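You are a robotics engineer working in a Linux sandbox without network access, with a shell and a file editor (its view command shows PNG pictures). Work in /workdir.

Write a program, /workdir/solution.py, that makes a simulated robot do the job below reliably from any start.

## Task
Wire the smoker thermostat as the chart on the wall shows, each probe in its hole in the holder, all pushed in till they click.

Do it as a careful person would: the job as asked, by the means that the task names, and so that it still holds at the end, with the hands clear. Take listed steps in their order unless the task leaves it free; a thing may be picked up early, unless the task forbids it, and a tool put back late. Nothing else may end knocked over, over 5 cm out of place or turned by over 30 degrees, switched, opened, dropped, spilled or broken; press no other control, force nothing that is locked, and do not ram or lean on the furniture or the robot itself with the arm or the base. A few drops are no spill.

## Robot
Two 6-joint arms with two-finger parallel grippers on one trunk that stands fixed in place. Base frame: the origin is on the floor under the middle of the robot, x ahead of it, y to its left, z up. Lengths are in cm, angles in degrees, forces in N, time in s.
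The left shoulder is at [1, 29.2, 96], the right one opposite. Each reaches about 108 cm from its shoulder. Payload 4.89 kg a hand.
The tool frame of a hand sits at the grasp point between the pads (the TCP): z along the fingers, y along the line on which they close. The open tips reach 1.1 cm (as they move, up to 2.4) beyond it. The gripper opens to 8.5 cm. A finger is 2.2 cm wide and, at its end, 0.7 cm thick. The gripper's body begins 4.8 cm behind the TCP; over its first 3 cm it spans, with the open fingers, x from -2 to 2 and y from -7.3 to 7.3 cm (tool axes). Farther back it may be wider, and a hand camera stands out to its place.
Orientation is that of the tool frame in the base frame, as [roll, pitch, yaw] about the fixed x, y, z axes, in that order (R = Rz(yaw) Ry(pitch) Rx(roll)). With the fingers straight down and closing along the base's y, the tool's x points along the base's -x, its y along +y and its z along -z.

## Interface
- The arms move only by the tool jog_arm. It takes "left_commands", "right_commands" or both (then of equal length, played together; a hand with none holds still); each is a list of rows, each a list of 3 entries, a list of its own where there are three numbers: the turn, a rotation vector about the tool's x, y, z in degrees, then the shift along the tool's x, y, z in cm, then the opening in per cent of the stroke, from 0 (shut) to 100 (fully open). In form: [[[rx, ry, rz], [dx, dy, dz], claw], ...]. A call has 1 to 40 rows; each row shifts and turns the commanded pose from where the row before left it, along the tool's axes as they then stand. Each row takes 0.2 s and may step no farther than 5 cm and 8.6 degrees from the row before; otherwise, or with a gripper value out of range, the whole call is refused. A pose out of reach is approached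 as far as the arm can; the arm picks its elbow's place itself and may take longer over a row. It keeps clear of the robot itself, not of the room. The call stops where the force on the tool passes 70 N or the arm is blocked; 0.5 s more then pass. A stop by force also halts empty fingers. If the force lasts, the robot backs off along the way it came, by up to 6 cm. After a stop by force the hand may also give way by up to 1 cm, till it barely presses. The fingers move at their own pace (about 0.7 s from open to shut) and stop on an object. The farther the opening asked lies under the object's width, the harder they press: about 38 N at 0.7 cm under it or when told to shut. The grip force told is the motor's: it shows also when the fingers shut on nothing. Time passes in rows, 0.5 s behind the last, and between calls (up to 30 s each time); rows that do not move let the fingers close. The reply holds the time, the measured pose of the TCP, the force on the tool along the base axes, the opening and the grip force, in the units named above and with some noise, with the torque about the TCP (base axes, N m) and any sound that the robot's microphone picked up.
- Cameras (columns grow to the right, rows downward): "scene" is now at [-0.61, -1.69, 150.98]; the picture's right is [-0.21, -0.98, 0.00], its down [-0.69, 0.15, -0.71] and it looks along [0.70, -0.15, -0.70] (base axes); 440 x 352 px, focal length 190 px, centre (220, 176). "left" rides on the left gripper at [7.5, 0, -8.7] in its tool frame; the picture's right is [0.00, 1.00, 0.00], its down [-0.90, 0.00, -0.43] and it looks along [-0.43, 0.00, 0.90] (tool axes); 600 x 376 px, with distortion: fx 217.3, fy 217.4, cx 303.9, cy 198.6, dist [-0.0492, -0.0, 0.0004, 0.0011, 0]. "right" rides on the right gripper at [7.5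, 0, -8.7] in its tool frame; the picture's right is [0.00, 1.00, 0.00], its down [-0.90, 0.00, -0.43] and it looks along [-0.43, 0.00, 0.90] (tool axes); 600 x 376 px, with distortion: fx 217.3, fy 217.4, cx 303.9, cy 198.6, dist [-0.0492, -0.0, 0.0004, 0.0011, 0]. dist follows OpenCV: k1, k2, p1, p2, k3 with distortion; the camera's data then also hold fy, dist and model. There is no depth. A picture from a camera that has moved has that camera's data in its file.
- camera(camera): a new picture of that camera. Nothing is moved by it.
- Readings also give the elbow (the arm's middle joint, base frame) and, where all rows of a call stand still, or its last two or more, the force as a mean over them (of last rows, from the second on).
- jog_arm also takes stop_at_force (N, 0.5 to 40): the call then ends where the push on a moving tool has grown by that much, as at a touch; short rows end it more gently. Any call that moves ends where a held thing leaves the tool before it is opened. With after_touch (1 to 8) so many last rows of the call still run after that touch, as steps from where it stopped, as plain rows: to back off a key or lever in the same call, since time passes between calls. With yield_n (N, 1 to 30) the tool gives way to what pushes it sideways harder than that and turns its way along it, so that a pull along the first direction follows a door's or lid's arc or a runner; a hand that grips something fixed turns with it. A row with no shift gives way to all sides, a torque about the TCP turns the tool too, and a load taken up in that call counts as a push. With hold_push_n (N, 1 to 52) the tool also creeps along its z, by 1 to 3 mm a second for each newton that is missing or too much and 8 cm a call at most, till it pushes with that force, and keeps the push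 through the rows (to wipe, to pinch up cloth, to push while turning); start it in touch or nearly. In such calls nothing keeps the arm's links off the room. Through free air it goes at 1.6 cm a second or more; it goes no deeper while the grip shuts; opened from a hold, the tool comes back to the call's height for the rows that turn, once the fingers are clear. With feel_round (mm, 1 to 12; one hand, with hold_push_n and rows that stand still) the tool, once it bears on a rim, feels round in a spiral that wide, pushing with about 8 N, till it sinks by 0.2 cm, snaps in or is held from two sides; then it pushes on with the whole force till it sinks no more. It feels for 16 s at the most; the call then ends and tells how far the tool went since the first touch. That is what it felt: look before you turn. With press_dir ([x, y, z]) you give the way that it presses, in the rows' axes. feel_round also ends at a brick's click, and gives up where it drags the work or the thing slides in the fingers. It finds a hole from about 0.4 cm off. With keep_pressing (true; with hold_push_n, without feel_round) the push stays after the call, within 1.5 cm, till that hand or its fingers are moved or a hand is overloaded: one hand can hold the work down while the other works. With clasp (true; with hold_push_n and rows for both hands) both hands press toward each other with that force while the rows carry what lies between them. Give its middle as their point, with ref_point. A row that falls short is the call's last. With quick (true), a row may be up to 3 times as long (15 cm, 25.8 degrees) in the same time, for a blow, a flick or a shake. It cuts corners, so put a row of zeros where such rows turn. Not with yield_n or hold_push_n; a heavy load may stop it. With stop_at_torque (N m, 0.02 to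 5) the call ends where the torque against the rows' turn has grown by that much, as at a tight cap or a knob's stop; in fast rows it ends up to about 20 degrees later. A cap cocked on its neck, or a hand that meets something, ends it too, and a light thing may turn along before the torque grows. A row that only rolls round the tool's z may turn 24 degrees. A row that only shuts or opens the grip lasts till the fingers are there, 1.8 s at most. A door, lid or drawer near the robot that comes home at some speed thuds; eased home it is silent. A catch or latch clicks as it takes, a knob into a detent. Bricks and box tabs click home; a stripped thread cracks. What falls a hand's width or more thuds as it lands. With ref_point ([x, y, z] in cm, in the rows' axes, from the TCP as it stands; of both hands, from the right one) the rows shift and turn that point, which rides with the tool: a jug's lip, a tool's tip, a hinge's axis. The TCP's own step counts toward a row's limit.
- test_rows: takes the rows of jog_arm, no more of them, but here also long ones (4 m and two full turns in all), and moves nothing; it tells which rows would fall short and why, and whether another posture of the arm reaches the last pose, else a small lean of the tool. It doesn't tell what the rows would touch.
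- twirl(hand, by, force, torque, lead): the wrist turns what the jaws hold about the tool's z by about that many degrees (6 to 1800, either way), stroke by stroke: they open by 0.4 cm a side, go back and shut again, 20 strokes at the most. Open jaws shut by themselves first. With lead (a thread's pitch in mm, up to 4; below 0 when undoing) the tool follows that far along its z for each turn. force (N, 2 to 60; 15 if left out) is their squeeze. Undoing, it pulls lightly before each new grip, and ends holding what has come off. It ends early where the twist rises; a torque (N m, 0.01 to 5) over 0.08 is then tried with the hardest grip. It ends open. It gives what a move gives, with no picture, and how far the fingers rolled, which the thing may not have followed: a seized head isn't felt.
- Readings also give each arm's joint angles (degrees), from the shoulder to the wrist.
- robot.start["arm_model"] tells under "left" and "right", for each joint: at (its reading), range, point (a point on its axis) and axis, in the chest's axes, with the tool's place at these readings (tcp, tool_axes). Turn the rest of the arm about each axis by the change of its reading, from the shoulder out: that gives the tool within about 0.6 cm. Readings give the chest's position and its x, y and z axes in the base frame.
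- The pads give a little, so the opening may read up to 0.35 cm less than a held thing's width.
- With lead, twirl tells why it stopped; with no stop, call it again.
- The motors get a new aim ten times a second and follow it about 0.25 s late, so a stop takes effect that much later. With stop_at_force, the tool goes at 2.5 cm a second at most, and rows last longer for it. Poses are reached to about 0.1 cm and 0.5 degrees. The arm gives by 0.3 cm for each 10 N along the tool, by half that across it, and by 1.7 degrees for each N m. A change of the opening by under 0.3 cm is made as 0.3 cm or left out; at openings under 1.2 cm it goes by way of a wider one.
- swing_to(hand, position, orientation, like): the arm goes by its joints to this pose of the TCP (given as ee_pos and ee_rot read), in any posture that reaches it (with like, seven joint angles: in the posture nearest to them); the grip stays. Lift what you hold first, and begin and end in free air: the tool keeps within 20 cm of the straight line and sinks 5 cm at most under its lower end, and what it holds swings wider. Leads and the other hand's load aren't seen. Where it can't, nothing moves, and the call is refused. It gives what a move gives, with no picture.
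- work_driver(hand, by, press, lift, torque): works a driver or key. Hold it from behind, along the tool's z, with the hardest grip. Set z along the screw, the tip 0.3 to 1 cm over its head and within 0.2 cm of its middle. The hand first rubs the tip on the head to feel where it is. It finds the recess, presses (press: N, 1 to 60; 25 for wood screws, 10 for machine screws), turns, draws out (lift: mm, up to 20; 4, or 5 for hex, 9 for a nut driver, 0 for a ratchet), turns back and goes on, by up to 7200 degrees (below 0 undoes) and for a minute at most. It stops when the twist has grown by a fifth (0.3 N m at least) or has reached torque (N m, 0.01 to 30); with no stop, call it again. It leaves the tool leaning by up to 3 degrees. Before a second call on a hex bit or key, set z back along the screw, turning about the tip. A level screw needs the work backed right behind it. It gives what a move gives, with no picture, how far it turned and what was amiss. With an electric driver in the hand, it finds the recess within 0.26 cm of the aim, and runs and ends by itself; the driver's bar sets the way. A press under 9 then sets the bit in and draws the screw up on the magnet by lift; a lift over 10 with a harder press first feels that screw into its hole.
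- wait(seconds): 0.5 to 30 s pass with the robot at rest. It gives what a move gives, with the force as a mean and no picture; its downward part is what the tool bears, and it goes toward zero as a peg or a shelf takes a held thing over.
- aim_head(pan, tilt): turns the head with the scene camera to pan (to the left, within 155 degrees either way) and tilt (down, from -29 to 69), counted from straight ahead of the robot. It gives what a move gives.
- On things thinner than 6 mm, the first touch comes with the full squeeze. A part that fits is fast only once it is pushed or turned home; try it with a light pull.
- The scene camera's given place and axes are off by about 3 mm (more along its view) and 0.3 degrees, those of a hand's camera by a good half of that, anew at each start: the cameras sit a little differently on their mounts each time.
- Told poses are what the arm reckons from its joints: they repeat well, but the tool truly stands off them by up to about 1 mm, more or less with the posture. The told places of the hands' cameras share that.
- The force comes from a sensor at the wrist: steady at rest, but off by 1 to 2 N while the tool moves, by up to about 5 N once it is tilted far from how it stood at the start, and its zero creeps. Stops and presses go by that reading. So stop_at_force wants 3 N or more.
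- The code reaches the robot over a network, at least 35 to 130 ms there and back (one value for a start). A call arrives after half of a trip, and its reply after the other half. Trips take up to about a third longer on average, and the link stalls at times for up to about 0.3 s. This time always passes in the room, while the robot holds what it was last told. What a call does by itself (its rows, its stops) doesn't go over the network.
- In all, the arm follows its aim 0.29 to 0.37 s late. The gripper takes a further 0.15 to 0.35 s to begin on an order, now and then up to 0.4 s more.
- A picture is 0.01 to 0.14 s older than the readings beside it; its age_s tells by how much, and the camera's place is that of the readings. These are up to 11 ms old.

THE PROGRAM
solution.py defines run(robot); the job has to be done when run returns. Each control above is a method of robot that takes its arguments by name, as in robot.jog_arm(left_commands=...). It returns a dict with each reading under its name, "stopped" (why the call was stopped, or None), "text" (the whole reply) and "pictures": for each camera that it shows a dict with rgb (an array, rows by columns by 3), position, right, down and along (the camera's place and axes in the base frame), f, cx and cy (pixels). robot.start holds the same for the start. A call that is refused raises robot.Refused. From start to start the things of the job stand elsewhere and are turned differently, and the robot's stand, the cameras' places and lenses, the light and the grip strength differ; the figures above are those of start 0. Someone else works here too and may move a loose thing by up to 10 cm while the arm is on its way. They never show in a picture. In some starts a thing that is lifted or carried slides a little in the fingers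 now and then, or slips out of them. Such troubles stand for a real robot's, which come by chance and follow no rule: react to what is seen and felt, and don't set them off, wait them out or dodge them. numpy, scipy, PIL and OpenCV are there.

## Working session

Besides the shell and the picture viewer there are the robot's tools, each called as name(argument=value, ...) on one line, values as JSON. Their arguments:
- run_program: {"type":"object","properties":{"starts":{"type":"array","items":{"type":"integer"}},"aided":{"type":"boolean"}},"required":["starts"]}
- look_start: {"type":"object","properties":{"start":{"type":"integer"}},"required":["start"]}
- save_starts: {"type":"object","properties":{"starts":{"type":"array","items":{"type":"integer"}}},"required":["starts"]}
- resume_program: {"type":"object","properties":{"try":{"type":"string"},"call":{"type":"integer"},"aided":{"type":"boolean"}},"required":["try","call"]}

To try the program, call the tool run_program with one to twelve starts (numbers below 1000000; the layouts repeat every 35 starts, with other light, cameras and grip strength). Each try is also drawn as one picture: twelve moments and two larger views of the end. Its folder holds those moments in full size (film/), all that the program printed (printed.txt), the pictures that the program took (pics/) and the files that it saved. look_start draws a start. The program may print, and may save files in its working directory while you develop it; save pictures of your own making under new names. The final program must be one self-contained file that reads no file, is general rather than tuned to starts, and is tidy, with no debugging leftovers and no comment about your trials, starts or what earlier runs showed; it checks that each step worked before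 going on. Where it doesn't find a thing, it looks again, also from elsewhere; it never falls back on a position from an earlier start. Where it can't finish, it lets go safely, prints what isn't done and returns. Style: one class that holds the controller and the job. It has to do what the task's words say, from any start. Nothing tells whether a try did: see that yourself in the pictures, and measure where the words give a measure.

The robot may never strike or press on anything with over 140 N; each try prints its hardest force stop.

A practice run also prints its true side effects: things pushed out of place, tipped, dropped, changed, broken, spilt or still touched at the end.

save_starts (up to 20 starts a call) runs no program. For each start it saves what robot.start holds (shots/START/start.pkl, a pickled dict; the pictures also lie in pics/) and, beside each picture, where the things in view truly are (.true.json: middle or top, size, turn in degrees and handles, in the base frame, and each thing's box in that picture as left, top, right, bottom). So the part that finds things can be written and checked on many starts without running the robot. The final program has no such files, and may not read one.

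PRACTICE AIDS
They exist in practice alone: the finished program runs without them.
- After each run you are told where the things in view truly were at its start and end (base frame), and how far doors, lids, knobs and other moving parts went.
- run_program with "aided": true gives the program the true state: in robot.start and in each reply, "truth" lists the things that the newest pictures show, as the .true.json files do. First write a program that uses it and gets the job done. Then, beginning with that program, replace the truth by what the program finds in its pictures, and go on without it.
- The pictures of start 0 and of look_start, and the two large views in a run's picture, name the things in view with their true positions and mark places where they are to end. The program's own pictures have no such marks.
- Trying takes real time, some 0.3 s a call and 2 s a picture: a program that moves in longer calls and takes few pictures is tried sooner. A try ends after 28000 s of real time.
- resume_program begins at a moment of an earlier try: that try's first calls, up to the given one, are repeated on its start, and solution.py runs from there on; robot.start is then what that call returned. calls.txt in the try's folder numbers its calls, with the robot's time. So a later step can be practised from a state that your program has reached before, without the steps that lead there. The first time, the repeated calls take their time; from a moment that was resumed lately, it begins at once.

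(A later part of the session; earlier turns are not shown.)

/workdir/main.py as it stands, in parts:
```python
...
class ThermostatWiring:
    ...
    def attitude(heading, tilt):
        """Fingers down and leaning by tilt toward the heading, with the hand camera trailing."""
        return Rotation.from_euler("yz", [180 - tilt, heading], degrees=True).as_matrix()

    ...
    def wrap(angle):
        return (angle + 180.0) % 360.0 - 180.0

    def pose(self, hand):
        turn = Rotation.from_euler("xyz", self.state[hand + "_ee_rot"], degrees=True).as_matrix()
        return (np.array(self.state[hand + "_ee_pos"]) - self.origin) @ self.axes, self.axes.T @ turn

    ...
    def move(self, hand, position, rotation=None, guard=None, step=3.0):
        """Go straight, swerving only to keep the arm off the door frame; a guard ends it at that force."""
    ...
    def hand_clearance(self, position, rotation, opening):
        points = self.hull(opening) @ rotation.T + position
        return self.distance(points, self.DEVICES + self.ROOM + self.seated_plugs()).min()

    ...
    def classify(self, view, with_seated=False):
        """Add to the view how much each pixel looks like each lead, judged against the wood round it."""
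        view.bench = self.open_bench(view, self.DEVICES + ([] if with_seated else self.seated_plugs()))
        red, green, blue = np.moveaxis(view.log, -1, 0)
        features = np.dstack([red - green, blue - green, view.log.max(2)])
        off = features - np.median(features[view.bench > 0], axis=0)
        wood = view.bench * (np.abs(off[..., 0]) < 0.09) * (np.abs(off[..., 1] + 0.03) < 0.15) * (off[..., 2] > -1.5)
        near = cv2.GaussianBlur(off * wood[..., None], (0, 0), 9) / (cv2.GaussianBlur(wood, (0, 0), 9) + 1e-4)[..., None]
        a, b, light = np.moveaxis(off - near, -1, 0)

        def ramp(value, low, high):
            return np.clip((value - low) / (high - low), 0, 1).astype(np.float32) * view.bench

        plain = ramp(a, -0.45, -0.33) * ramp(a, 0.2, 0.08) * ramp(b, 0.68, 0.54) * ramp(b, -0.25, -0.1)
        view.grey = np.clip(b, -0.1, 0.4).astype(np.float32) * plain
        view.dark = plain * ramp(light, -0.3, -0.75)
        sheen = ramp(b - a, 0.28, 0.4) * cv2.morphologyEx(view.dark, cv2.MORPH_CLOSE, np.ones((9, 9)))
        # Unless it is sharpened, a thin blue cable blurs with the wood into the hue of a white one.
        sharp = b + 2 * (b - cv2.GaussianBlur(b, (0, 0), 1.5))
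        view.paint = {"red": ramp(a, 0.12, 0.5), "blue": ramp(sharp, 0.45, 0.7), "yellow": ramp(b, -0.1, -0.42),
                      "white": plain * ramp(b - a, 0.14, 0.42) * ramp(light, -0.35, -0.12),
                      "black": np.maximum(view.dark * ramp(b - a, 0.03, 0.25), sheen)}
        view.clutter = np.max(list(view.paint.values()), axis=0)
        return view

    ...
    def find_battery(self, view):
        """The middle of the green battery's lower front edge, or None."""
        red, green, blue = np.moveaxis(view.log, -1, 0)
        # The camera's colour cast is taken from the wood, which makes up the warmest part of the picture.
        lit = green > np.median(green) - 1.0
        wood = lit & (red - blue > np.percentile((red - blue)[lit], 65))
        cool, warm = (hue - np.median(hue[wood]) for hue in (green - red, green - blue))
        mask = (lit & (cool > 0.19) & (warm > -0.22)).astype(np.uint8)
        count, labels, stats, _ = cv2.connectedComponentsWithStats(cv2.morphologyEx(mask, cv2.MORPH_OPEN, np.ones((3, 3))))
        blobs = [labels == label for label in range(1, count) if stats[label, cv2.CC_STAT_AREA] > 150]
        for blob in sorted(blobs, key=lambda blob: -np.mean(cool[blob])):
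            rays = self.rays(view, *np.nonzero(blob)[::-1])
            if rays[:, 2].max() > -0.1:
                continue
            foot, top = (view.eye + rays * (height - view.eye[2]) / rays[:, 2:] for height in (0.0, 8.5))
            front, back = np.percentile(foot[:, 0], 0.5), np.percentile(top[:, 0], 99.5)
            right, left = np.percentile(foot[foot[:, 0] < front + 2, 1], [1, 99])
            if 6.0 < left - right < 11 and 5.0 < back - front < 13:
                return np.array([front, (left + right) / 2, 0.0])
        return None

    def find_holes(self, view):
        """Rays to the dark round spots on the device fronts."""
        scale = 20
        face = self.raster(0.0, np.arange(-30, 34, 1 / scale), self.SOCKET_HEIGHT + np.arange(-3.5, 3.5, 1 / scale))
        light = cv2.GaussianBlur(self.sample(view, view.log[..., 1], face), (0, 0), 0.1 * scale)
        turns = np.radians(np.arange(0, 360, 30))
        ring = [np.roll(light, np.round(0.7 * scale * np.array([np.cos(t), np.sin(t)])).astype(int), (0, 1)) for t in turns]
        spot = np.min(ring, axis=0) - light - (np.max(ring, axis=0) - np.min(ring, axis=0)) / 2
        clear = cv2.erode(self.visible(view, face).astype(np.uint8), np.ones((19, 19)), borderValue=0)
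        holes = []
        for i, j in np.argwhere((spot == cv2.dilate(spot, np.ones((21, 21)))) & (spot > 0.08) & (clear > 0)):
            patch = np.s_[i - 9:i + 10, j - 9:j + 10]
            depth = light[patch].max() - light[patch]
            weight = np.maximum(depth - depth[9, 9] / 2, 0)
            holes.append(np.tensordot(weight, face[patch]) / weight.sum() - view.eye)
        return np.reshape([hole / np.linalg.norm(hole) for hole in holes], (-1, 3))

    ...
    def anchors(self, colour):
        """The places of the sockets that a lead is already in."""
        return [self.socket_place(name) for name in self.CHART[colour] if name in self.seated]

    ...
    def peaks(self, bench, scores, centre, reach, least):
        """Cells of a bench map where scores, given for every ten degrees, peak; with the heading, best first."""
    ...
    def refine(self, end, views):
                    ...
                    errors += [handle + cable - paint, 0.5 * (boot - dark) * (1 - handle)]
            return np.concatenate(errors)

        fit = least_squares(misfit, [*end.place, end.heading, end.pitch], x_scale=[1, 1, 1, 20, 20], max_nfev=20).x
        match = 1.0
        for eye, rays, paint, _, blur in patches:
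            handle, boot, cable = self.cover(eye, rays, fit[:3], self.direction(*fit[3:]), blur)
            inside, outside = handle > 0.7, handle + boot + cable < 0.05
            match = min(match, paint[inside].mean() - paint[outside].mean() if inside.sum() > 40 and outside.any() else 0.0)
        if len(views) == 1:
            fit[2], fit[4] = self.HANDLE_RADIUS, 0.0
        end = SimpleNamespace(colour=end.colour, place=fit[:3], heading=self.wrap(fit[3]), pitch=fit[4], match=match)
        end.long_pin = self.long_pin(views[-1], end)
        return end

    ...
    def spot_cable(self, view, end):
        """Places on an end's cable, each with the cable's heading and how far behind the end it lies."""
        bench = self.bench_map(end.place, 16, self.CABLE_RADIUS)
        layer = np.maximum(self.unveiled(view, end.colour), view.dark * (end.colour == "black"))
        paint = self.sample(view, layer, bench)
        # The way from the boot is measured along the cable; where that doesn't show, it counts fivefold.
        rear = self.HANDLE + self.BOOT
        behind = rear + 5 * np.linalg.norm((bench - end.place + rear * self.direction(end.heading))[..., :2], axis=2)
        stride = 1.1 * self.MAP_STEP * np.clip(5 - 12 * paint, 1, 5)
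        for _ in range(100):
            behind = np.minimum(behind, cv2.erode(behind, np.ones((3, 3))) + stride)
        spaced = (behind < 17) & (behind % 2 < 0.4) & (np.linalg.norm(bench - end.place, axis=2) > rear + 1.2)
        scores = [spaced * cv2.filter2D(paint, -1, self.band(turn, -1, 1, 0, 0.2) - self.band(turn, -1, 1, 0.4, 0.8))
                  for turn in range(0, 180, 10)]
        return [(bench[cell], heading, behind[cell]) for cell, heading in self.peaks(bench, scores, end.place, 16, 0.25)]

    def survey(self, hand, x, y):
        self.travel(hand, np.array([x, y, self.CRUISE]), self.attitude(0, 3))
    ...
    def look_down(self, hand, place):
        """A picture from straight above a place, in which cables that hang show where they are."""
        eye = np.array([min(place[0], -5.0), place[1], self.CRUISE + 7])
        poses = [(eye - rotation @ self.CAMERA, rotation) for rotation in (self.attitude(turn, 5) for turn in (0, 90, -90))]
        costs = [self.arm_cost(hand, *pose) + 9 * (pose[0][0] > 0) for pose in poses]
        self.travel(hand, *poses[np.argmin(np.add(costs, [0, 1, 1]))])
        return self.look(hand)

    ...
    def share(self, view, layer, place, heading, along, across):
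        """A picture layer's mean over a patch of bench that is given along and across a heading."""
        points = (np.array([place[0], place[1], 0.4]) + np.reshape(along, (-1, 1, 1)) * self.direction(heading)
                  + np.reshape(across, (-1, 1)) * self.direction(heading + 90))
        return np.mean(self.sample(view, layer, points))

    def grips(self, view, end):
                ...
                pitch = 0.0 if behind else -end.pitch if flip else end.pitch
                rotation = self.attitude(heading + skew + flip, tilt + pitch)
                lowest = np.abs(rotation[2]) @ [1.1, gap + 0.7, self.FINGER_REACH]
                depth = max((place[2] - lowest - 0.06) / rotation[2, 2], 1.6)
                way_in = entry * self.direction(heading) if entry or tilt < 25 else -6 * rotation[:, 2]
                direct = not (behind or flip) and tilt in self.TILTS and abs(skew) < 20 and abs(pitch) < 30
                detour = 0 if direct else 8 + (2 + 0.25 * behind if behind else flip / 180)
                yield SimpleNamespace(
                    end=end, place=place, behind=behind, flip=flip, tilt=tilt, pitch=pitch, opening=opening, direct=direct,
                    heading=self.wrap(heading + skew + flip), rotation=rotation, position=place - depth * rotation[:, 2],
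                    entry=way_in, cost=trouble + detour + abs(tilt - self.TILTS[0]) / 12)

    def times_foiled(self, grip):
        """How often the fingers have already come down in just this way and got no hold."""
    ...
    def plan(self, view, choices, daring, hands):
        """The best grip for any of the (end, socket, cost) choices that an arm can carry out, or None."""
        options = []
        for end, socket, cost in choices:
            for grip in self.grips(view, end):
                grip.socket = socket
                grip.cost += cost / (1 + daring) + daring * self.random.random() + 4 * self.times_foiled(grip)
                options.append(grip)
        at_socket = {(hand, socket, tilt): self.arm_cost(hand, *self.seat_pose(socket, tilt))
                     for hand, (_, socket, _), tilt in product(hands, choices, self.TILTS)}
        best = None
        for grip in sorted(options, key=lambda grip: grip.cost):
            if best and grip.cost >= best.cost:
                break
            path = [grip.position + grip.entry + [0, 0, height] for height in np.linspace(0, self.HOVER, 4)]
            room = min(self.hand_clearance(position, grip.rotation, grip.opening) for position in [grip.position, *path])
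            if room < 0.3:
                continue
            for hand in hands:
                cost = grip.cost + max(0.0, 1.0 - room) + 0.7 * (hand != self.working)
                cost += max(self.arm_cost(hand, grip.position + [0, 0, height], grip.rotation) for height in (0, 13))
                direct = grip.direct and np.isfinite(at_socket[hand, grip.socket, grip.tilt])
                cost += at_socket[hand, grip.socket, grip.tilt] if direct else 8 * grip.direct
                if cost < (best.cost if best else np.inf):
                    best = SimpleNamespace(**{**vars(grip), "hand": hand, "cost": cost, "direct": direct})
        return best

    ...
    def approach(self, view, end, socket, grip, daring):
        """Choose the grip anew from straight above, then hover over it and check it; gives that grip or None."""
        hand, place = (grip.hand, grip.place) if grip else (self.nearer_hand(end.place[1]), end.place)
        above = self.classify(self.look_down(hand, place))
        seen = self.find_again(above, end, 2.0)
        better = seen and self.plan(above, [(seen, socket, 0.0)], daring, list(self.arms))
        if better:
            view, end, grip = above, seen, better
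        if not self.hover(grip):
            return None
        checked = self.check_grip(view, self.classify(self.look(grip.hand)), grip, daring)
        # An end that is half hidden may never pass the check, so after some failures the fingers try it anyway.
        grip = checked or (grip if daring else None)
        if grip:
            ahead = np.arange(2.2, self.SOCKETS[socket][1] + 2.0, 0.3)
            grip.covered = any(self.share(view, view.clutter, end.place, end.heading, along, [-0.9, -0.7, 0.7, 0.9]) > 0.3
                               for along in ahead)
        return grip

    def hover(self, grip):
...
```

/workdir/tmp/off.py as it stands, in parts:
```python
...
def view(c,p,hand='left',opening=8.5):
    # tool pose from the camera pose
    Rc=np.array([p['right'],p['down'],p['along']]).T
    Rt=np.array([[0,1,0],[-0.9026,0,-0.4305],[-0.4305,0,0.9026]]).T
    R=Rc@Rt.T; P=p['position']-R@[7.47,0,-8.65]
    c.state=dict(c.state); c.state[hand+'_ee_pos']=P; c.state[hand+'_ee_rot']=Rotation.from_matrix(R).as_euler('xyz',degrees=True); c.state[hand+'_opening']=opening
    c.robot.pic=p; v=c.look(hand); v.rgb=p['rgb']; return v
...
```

```bash
cd /workdir; sed -n 760,1115p main.py
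```

```text
        return grip

    def hover(self, grip):
        if grip:
            self.set_opening(grip.hand, grip.opening)
        return grip and self.travel(grip.hand, grip.position + [0, 0, self.HOVER], grip.rotation)

    def check_grip(self, view, close, grip, daring):
        """The grip as a close view bears it out or corrects it, or None."""
        end = grip.end
        if grip.behind:
            around = np.linspace(-0.5, 0.5, 5)
            return grip if self.share(close, close.paint[end.colour], grip.place, 0, around, around) > 0.1 else None
        seen = self.find_again(close, end, 4.0)
        if seen is None:
            return None
        agree = np.linalg.norm(seen.place - end.place) < 0.9 and abs(self.wrap(seen.heading - end.heading)) < 12
        # The two views together show an end that its cable tips or lifts; a white or black one only roughly.
        raised = self.refine(end, [view, close])
        tipped, lifted = raised.pitch < (-9 if end.colour == "white" else -6), raised.place[2] > 1.5
        if raised.match > 0.5 and (tipped or lifted) and not (agree and end.colour == "black"):
            if not lifted:
                raised.place[2] = self.HANDLE_RADIUS - self.HANDLE * np.radians(raised.pitch)
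            grip = self.plan(view, [(raised, grip.socket, 0.0)], daring, [grip.hand])
            return grip if self.hover(grip) else None
        if not agree:
            return None
        change = (seen.place - end.place) / 2
        grip.place, grip.position = grip.place + change, grip.position + change
        return grip

    def pick(self, grip):
        """Close the fingers on the planned place; tells whether they hold something of the lead."""
        hand, landing = grip.hand, grip.position + grip.entry
        self.set_opening(hand, grip.opening)
        if not self.move(hand, landing + [0, 0, self.HOVER - 1.5], grip.rotation, guard=self.TOUCH):
            return False
        self.move(hand, landing + [0, 0, 1.6], guard=self.TOUCH)
        if grip.entry.any():
            self.move(hand, landing + [0, 0, 0.2], guard=self.TOUCH, step=0.25)
            self.move(hand, grip.position + [0, 0, max(0.2, self.pose(hand)[0][2] - landing[2])], guard=self.TOUCH, step=0.4)
        self.move(hand, grip.position, guard=self.TOUCH, step=0.25)
        if np.linalg.norm(self.pose(hand)[0] - grip.position) > 0.6:
            return False
        self.set_opening(hand, 0.0)
        width = self.state[hand + "_opening"]
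        if not (0.1 < width < 0.8 if grip.behind else 0.5 < width < grip.opening - 0.3) or self.wrong_colour(grip):
            self.set_opening(hand, grip.opening)
            return False
        # The pads centre the plug and line it up; the rest follows from where it lay.
        position, rotation = self.pose(hand)
        grip.held = (grip.place - position) @ rotation * [1, 0, 1]
        axis = self.direction(grip.heading, grip.pitch) @ rotation
        grip.tilt = np.degrees(np.arctan2(axis[2], -axis[0]))
        grip.direct &= self.holding(hand)
        return True

    def wrong_colour(self, grip):
        """Whether what is between the fingers plainly belongs to another lead."""
        view = self.classify(self.look(grip.hand))
        foreign = self.foreign(view, grip.end.colour)
        return self.share(view, foreign, grip.place, grip.heading, np.linspace(-0.3, 1.8, 8), [-0.2, 0, 0.2]) > 0.7

    def carry(self, grip, place, heading, guard=None, step=3.0):
        """Bring the held point of the lead to a place, with the hand at that heading."""
        rotation = self.attitude(heading, grip.tilt)
        return self.move(grip.hand, place - rotation @ grip.held, rotation, guard or self.GUARD, step)

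    def held_place(self, grip):
        position, rotation = self.pose(grip.hand)
        return position + rotation @ grip.held

    def lift_clear(self, grip):
        """Slip the end out from under any cable or plug over it, lift it, and draw back to where it can turn."""
        hand, pin = grip.hand, self.SOCKETS[grip.socket][1]
        ahead, (x, y, z) = self.direction(grip.heading + grip.flip), self.held_place(grip) + grip.entry
        if self.seated and z < self.SOCKET_HEIGHT - 1:
            rod = [x, y, self.SOCKET_HEIGHT] + np.outer(np.linspace(2, 2 + pin, 8), ahead)
            grip.covered |= self.distance(rod, self.seated_plugs()).min() < 0.3
        slip = -max(pin + 3.0, -grip.entry @ ahead) * ahead if grip.covered or grip.entry @ ahead < 0 else grip.entry
        grip.covered, grip.entry = False, np.zeros(3)
        position, rotation = self.aim[hand]
        while np.linalg.norm(slip) > 1 and self.hand_clearance(position + slip, rotation, 1.5) < 0.5:
            slip = 0.7 * slip
        if np.linalg.norm(slip) > 1:
            if not (self.shift(hand, [0, 0, 0.25], guard=self.GUARD) and self.shift(hand, slip, guard=self.GUARD)):
                return False
        if not self.shift(hand, [0, 0, self.CARRY - self.held_place(grip)[2]], guard=self.GUARD):
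            return False
        back = -(pin + 2.8) - self.held_place(grip)[0]
        return back > -0.5 or self.shift(hand, [back, 0, 0], guard=self.GUARD)

    def lower(self, grip, height):
        """Lower what is held till it is at that height or bears on something, and let it go."""
        hand = grip.hand
        drop = self.held_place(grip)[2] - height
        if drop < 2.5 or self.shift(hand, [0, 0, 1.5 - drop], guard=self.TOUCH):
            self.shift(hand, [0, 0, height - self.held_place(grip)[2]], guard=self.TOUCH, step=0.3)
        self.set_opening(hand, 3.0)

    def drag_back(self, grip):
        """Pull the held cable away from the devices, so that its end trails and points at them."""
        if self.shift(grip.hand, [0, 0, 4.0], guard=self.GUARD):
            x, y, z = self.held_place(grip)
            x = max(min(x - 5, -5 - self.SOCKETS[grip.socket][1] - grip.behind), -25)
            goal = np.array([x, np.clip(y, -32, 32), z])
            for anchor in self.anchors(grip.end.colour):
                goal = anchor + (goal - anchor) * min(1, (self.CABLE_LENGTH - grip.behind) / np.linalg.norm(goal - anchor))
            self.carry(grip, goal, grip.heading)
        self.lower(grip, 0.5)

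    def put_down(self, view, grip, wish, scatter):
        """Lay the held end on a free patch of bench near the wished (x, y, heading), where it is easy to take."""
        hand, pin = grip.hand, self.SOCKETS[grip.socket][1]
        heading = np.copysign(max(100.0, abs(grip.heading)), grip.heading) if grip.flip else wish[2]
        rotations = self.attitude(heading, grip.tilt), self.attitude(heading, self.TILTS[1])
        along, across, spots = np.arange(-3, pin + 2, 0.3), np.arange(-3, 3, 0.3), []
        for dx, dy in product(np.arange(-12, 7, 2.0), np.arange(-30, 31, 1.5)):
            x, y, _ = spot = np.array([wish[0] + dx, wish[1] + dy, self.HANDLE_RADIUS])
            tip = spot + (self.HANDLE + pin) * self.direction(heading + grip.flip)
            slack = all(np.linalg.norm(spot - anchor) < self.CABLE_LENGTH - 5 for anchor in self.anchors(grip.end.colour))
            if slack and -22 < x < -4 and -36 < y < 33 and self.distance(tip[None], self.DEVICES) > 2.5:
                crowd = self.share(view, view.clutter, spot, heading + grip.flip, along, across)
                spots.append((scatter * (60 * crowd + self.random.random()) + np.hypot(1.4 * dx, dy) / 4, spot))
        for _, spot in sorted(spots, key=lambda spot: spot[0]):
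            poses = [(spot - rotation @ grip.held, rotation) for rotation in rotations]
            if all(self.hand_clearance(*pose, 3.0) > 1 and self.arm_cost(hand, *pose) < 3 for pose in poses):
                if not (self.lift_clear(grip) and self.carry(grip, np.array([*spot[:2], self.CARRY]), heading)):
                    self.give_way(hand)
                break
        self.lower(grip, self.HANDLE_RADIUS + 0.05)

    def let_go(self, view, grip, wish, scatter):
        """Leave whatever the fingers hold where it will be easier to take."""
        if grip.behind:
            self.drag_back(grip)
        elif self.state[grip.hand + "_opening"] > 0.1:
            self.put_down(view, grip, wish, scatter)
        self.set_opening(grip.hand, 3.0)

    def socket_aim(self, socket):
        """A socket's place, corrected sideways by where the last plugs went in."""
        return self.socket_place(socket) + [0, np.mean(self.socket_shifts[-3:] or 0.0), 0]

    def seat_pose(self, socket, tilt):
        """The hand's pose on the handle of a plug that is home."""
        rotation = self.attitude(0, tilt)
        return self.socket_aim(socket) - [self.HANDLE + self.GRIP_BACK, 0, 0] - 2.1 * rotation[:, 2], rotation

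    def insert(self, grip):
        """Carry the held end to its socket, find the hole and push the end home; tells whether that worked."""
        hand, (y, pin), level = grip.hand, self.SOCKETS[grip.socket], grip.tilt
        # Where the held point is when the pin's tip is at the socket's mouth.
        length = self.GRIP_BACK + self.HANDLE + pin
        mouth = self.socket_aim(grip.socket) - [length, 0, 0]
        arrived = self.lift_clear(grip) and self.carry(grip, np.array([mouth[0] - 2.3, mouth[1], self.CARRY]), 0)
        grip.heading = self.heading_of(self.aim[hand][1])
        # A first touch on the plain front over the socket tells how far the pin stands out of the fingers.
        tries = [(0, 1.2, 0)] + [(side, up * (1 - length / self.PIVOT), up / self.PIVOT) for side, up in self.SEARCH]
        front = mouth[0] + 1.0
        # A probe that meets the rim tips in the fingers: it is tried gently, and is in only once it has gone deep.
        force, step, depth = (self.NUDGE, 0.07, 0.6) if pin == self.PROBE else (self.POKE, 0.15, 0.15)
        for count, (*offset, turn) in enumerate(tries):
            grip.tilt = level + np.degrees(turn)
            if not (arrived and self.holding(hand) and self.carry(grip, mouth + [-0.9, *offset], 0)):
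                break
            self.clicked = False
            self.carry(grip, mouth + [1.7, *offset], 0, force, step)
            if 0.15 < self.held_place(grip)[0] - front < depth:
                self.carry(grip, mouth + [1.7, *offset], 0, self.POKE, step)
            reached = self.held_place(grip)[0]
            if reached > front + depth:
                if count and self.seat(grip, front):
                    self.latched[grip.socket] = self.clicked
                    self.socket_shifts.append(self.held_place(grip)[1] - y)
                    return True
                self.draw_back(grip, mouth[0] - 2.0)
                break
            front = min(front, reached)
            self.draw_back(grip, mouth[0] - 0.9)
        grip.tilt = level
        return False

    def draw_back(self, grip, x):
        self.shift(grip.hand, [x - self.held_place(grip)[0], 0, 0], guard=self.PUSH)

    def seat(self, grip, front):
        """Work a pin that has entered its hole home; tells whether it got there."""
        hand, pin, entered = grip.hand, self.SOCKETS[grip.socket][1], self.held_place(grip)
        for attempt in range(5):
            before = self.held_place(grip)[0]
            if attempt or before < front + min(pin - 0.8, 0.5):
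                self.ease_in(hand)
            # A hand that has strayed is tipping the plug against the front: the pin isn't in the hole.
            if np.linalg.norm((self.held_place(grip) - entered)[1:]) > 0.7:
                break
            way = front + pin - self.held_place(grip)[0]
            if way > 2.0 and not self.shift(hand, [way - 1.4, 0, 0], guard=self.PUSH / 2, step=0.3) and attempt < 2:
                continue
            if self.holding(hand) and self.push_home(hand, front + pin - self.held_place(grip)[0]):
                break
            # The fingers may have slid off the handle, or along it.
            if not self.holding(hand) or self.held_place(grip)[0] > front + pin - 0.1:
                return self.press_again(hand, grip.socket)
            if attempt and self.held_place(grip)[0] < before + 0.15:
                break
        return self.clicked

    def ease_in(self, hand):
        """Free a pin that binds in its hole: the wrist circles and gives way under a light push."""
        inward = self.pose(hand)[1][0].tolist()
        self.jog(hand, [(np.zeros(3), np.zeros(3))] * 2, hold_push_n=self.POKE, feel_round=3, press_dir=inward)
        self.aim[hand] = self.pose(hand)

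    def push_force(self, hand):
        return -(np.array(self.state[hand + "_contact_force"]) @ self.axes)[0]

    def push_home(self, hand, way):
        """Push the plug on by the way that is left and firmly against its seat; tells whether it clicked."""
        self.shift(hand, [way + 1.2, 0, 0], guard=self.PUSH, step=0.15)
        for _ in range(2):
            if not (self.clicked or self.state["stopped"]) and self.push_force(hand) < self.PUSH - 2:
                self.shift(hand, [0.3, 0, 0], step=0.15)
        if self.push_force(hand) > 6:
            self.shift(hand, [-0.03 * (self.push_force(hand) - 4), 0, 0])
        return self.clicked

    def press_again(self, hand, socket):
        """Grip a plug that sticks in its socket and drive it home; tells whether one is there.

        The fingers may slide along the handle, so the last push is from the boot, against the handle's rear face.
        """
        poses = [self.seat_pose(socket, tilt) for tilt in self.TILTS[::-1]]
        position, rotation = min(poses, key=lambda pose: np.isinf(self.arm_cost(hand, *pose)))
        for back in (0.6 * self.SOCKETS[socket][1], 3.0):
            self.set_opening(hand, 2.5)
            if np.linalg.norm((self.aim[hand][0] - position)[1:]) > 1.5:
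                self.travel(hand, position - [back, 0, 0] - 6 * rotation[:, 2], rotation)
            self.move(hand, position - [back, 0, 0] + 0.7 * rotation[:, 2], rotation, guard=self.TOUCH, step=0.4)
            self.set_opening(hand, 0.0)
            width = self.state[hand + "_opening"]
            if width < 0.5:
                return False
            if self.push_home(hand, back if width > 1.1 else 0.5) or width < 1.1:
                break
        return True

    def secure(self, socket):
        """Make sure of a plug that may have come loose or is yet to click; tells whether it is in its socket."""
        pose = self.seat_pose(socket, self.TILTS[0])
        hand = min(self.arms, key=lambda hand: self.arm_cost(hand, *pose) + 0.7 * (hand != self.working))
        self.clicked = False
        found = self.press_again(hand, socket)
        self.latched[socket] |= self.clicked
        self.set_opening(hand, 2.5)
        return found

    # ------------------------------------------------------------------ the job

    def take(self, view, choices, failures):
        """Pick up one of the ends, more freely after each failure; gives the grip or None."""
        if not choices:
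            return None
        daring = 2.0 * max(0, failures - 1)
        grip = self.plan(view, choices, daring, list(self.arms))
        end, socket = (grip.end, grip.socket) if grip else choices[failures % len(choices)][:2]
        grip = self.approach(view, end, socket, grip, daring)
        if grip and not self.pick(grip):
            self.foiled_grips.append(grip)
            return None
        return grip

    def make_room(self, colour):
        """Lay a lead's ends beyond the right end of the row, where no wired lead will hang over them."""
        for rank, wish in enumerate(self.SIDING):
            for failures in range(3):
                view, ends = self.search(colour, 2, failures)
                choices = sorted(self.choices(ends, self.CHART[colour]), key=lambda choice: choice[0].place[1])
                if len(choices) < 2 or choices[1][0].place[1] < self.SIDING[1][1] + 2:
                    return
                if choices[rank][0].place[1] < wish[1] + 2:
                    break
                grip = self.take(view, [choices[rank]], failures)
                if grip:
                    self.let_go(view, grip, wish, scatter=0.05)
                    if not grip.behind:
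                        break

    def wire(self, colour):
        """Put both ends of a lead into their sockets."""
        failures = 0
        while failures < 8:
            sockets = [name for name in self.CHART[colour] if name not in self.seated]
            if not sockets:
                return
            view, ends = self.search(colour, len(sockets), failures)
            grip = self.take(view, self.choices(ends, sockets), failures)
            if grip is None:
                failures += 1 if ends else 4
            elif grip.direct and self.insert(grip):
                self.set_opening(grip.hand, 2.5)
                self.seated.add(grip.socket)
                print(f"{colour} lead: pushed into {grip.socket}")
                failures = 0
            else:
                failures += 1
                # A long way would fold or cross the cable, so the end comes nearer to its socket only by degrees.
                (goal, pin), (x, y, _) = self.SOCKETS[grip.socket], self.held_place(grip)
                y += np.clip(goal - y, -2 * failures, 2 * failures)
                self.let_go(view, grip, (np.clip(x, -16, -7 - pin / 2), y, 0.0), scatter=1.0)

    def inspect(self):
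        """Look at the plugs from above; gives the sockets at which the right colour shows."""
        handle = self.raster(np.linspace(-2.8, -1.8, 6), np.linspace(-0.35, 0.35, 5), 0.3)
        shown = set()
        for y in (-15.0, 2.0, 20.0):
            view = self.classify(self.look_down(self.nearer_hand(y), np.array([-8.5, y, 0.0])), with_seated=True)
            shown |= {name for colour, names in self.CHART.items() for name in names
                      if self.sample(view, view.paint[colour], self.socket_place(name) + handle).mean() > 0.4}
        return shown

    def finished(self):
        """The sockets whose plugs are in and have been heard to click."""
        return {name for name in self.seated if self.latched[name]}

    def withdraw(self, hand):
        """Set down anything that the hand still holds and take the hand away."""
        if not self.opening[hand]:
            self.shift(hand, [0, 0, 2.8 - self.pose(hand)[0][2]], guard=self.TOUCH, step=0.3)
            self.set_opening(hand, 3.0)
        self.park(hand)

    def run(self):
        try:
            self.locate()
            self.make_room("yellow")
            for _ in range(4):
                for colour in self.CHART:
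                    self.wire(colour)
                shown = self.inspect()
                doubtful, self.doubtful = self.doubtful | (shown ^ self.seated) | (self.seated - self.finished()), set()
                secured = {name for name in self.SOCKETS if name in doubtful and self.secure(name)}
                self.seated = (self.seated & shown) | secured
                if len(self.finished()) == len(self.SOCKETS) and not self.doubtful:
                    break
        except (RuntimeError, ValueError, self.robot.Refused) as trouble:
            print("stopped:", trouble)
        if self.working:
            self.withdraw(self.working)
        missing = [f"{colour} lead in {name}" for colour, names in self.CHART.items() for name in names
                   if name not in self.finished()]
        print("not done: " + ", ".join(missing) if missing else "all five leads are wired")


def run(robot):
    ThermostatWiring(robot).run()
```

```bash
cd /workdir; cat > tmp/wrap.py <<'EOF'
import ast
s = open('main.py').read()
old = ast.dump(ast.parse(s))
def rep(a, b):
    global s
    assert s.count(a) == 1, a
    s = s.replace(a, b)
rep('''        near = cv2.GaussianBlur(off * wood[..., None], (0, 0), 9) / (cv2.GaussianBlur(wood, (0, 0), 9) + 1e-4)[..., None]
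''','''        near = (cv2.GaussianBlur(off * wood[..., None], (0, 0), 9)
                / (cv2.GaussianBlur(wood, (0, 0), 9) + 1e-4)[..., None])
''')
rep('''        count, labels, stats, _ = cv2.connectedComponentsWithStats(cv2.morphologyEx(mask, cv2.MORPH_OPEN, np.ones((3, 3))))
''','''        count, labels, stats, _ = cv2.connectedComponentsWithStats(
            cv2.morphologyEx(mask, cv2.MORPH_OPEN, np.ones((3, 3))))
''')
rep('''        ring = [np.roll(light, np.round(0.7 * scale * np.array([np.cos(t), np.sin(t)])).astype(int), (0, 1)) for t in turns]
''','''        ring = [np.roll(light, np.round(0.7 * scale * np.array([np.cos(t), np.sin(t)])).astype(int), (0, 1))
                for t in turns]
''')
rep('''            match = min(match, paint[inside].mean() - paint[outside].mean() if inside.sum() > 40 and outside.any() else 0.0)
''','''            match = min(match, paint[inside].mean() - paint[outside].mean()
                        if inside.sum() > 40 and outside.any() else 0.0)
''')
rep('''        return [(bench[cell], heading, behind[cell]) for cell, heading in self.peaks(bench, scores, end.place, 16, 0.25)]
''','''        return [(bench[cell], heading, behind[cell])
                for cell, heading in self.peaks(bench, scores, end.place, 16, 0.25)]
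''')
rep('''        poses = [(eye - rotation @ self.CAMERA, rotation) for rotation in (self.attitude(turn, 5) for turn in (0, 90, -90))]
''','''        poses = [(eye - rotation @ self.CAMERA, rotation)
                 for rotation in (self.attitude(turn, 5) for turn in (0, 90, -90))]
''')
rep('''                    end=end, place=place, behind=behind, flip=flip, tilt=tilt, pitch=pitch, opening=opening, direct=direct,
                    heading=self.wrap(heading + skew + flip), rotation=rotation, position=place - depth * rotation[:, 2],
                    entry=way_in, cost=trouble + detour + abs(tilt - self.TILTS[0]) / 12)
''','''                    end=end, place=place, behind=behind, flip=flip, tilt=tilt, pitch=pitch, opening=opening,
                    direct=direct, heading=self.wrap(heading + skew + flip), rotation=rotation,
                    position=place - depth * rotation[:, 2], entry=way_in,
                    cost=trouble + detour + abs(tilt - self.TILTS[0]) / 12)
''')
rep('''            room = min(self.hand_clearance(position, grip.rotation, grip.opening) for position in [grip.position, *path])
''','''            room = min(self.hand_clearance(position, grip.rotation, grip.opening)
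                       for position in [grip.position, *path])
''')
rep('''            grip.covered = any(self.share(view, view.clutter, end.place, end.heading, along, [-0.9, -0.7, 0.7, 0.9]) > 0.3
                               for along in ahead)
''','''            grip.covered = any(
                self.share(view, view.clutter, end.place, end.heading, along, [-0.9, -0.7, 0.7, 0.9]) > 0.3
                for along in ahead)
''')
rep('''            self.move(hand, grip.position + [0, 0, max(0.2, self.pose(hand)[0][2] - landing[2])], guard=self.TOUCH, step=0.4)
''','''            self.move(hand, grip.position + [0, 0, max(0.2, self.pose(hand)[0][2] - landing[2])],
                      guard=self.TOUCH, step=0.4)
''')
rep('''                goal = anchor + (goal - anchor) * min(1, (self.CABLE_LENGTH - grip.behind) / np.linalg.norm(goal - anchor))
''','''                goal = anchor + (goal - anchor) * min(
                    1, (self.CABLE_LENGTH - grip.behind) / np.linalg.norm(goal - anchor))
''')
rep('''            slack = all(np.linalg.norm(spot - anchor) < self.CABLE_LENGTH - 5 for anchor in self.anchors(grip.end.colour))
''','''            slack = all(np.linalg.norm(spot - anchor) < self.CABLE_LENGTH - 5
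                        for anchor in self.anchors(grip.end.colour))
''')
assert ast.dump(ast.parse(s)) == old
open('main.py','w').write(s)
print('same syntax tree')
EOF
python3 tmp/wrap.py && awk 'length>120{print FNR": "length}' main.py; cp main.py tmp/main_v15.py; cp main.py solution.py; cmp main.py solution.py && echo "solution.py is the clean file"; grep -nE "open\(|pickle|import os|truth|np\.load|imread|imwrite" solution.py; python3 -c "
for s in [2100+36*i for i in range(12)]: print(s, s%35, end=' | ')"
```

```text
same syntax tree
solution.py is the clean file
2100 0 | 2136 1 | 2172 2 | 2208 3 | 2244 4 | 2280 5 | 2316 6 | 2352 7 | 2388 8 | 2424 9 | 2460 10 | 2496 11 | 
```

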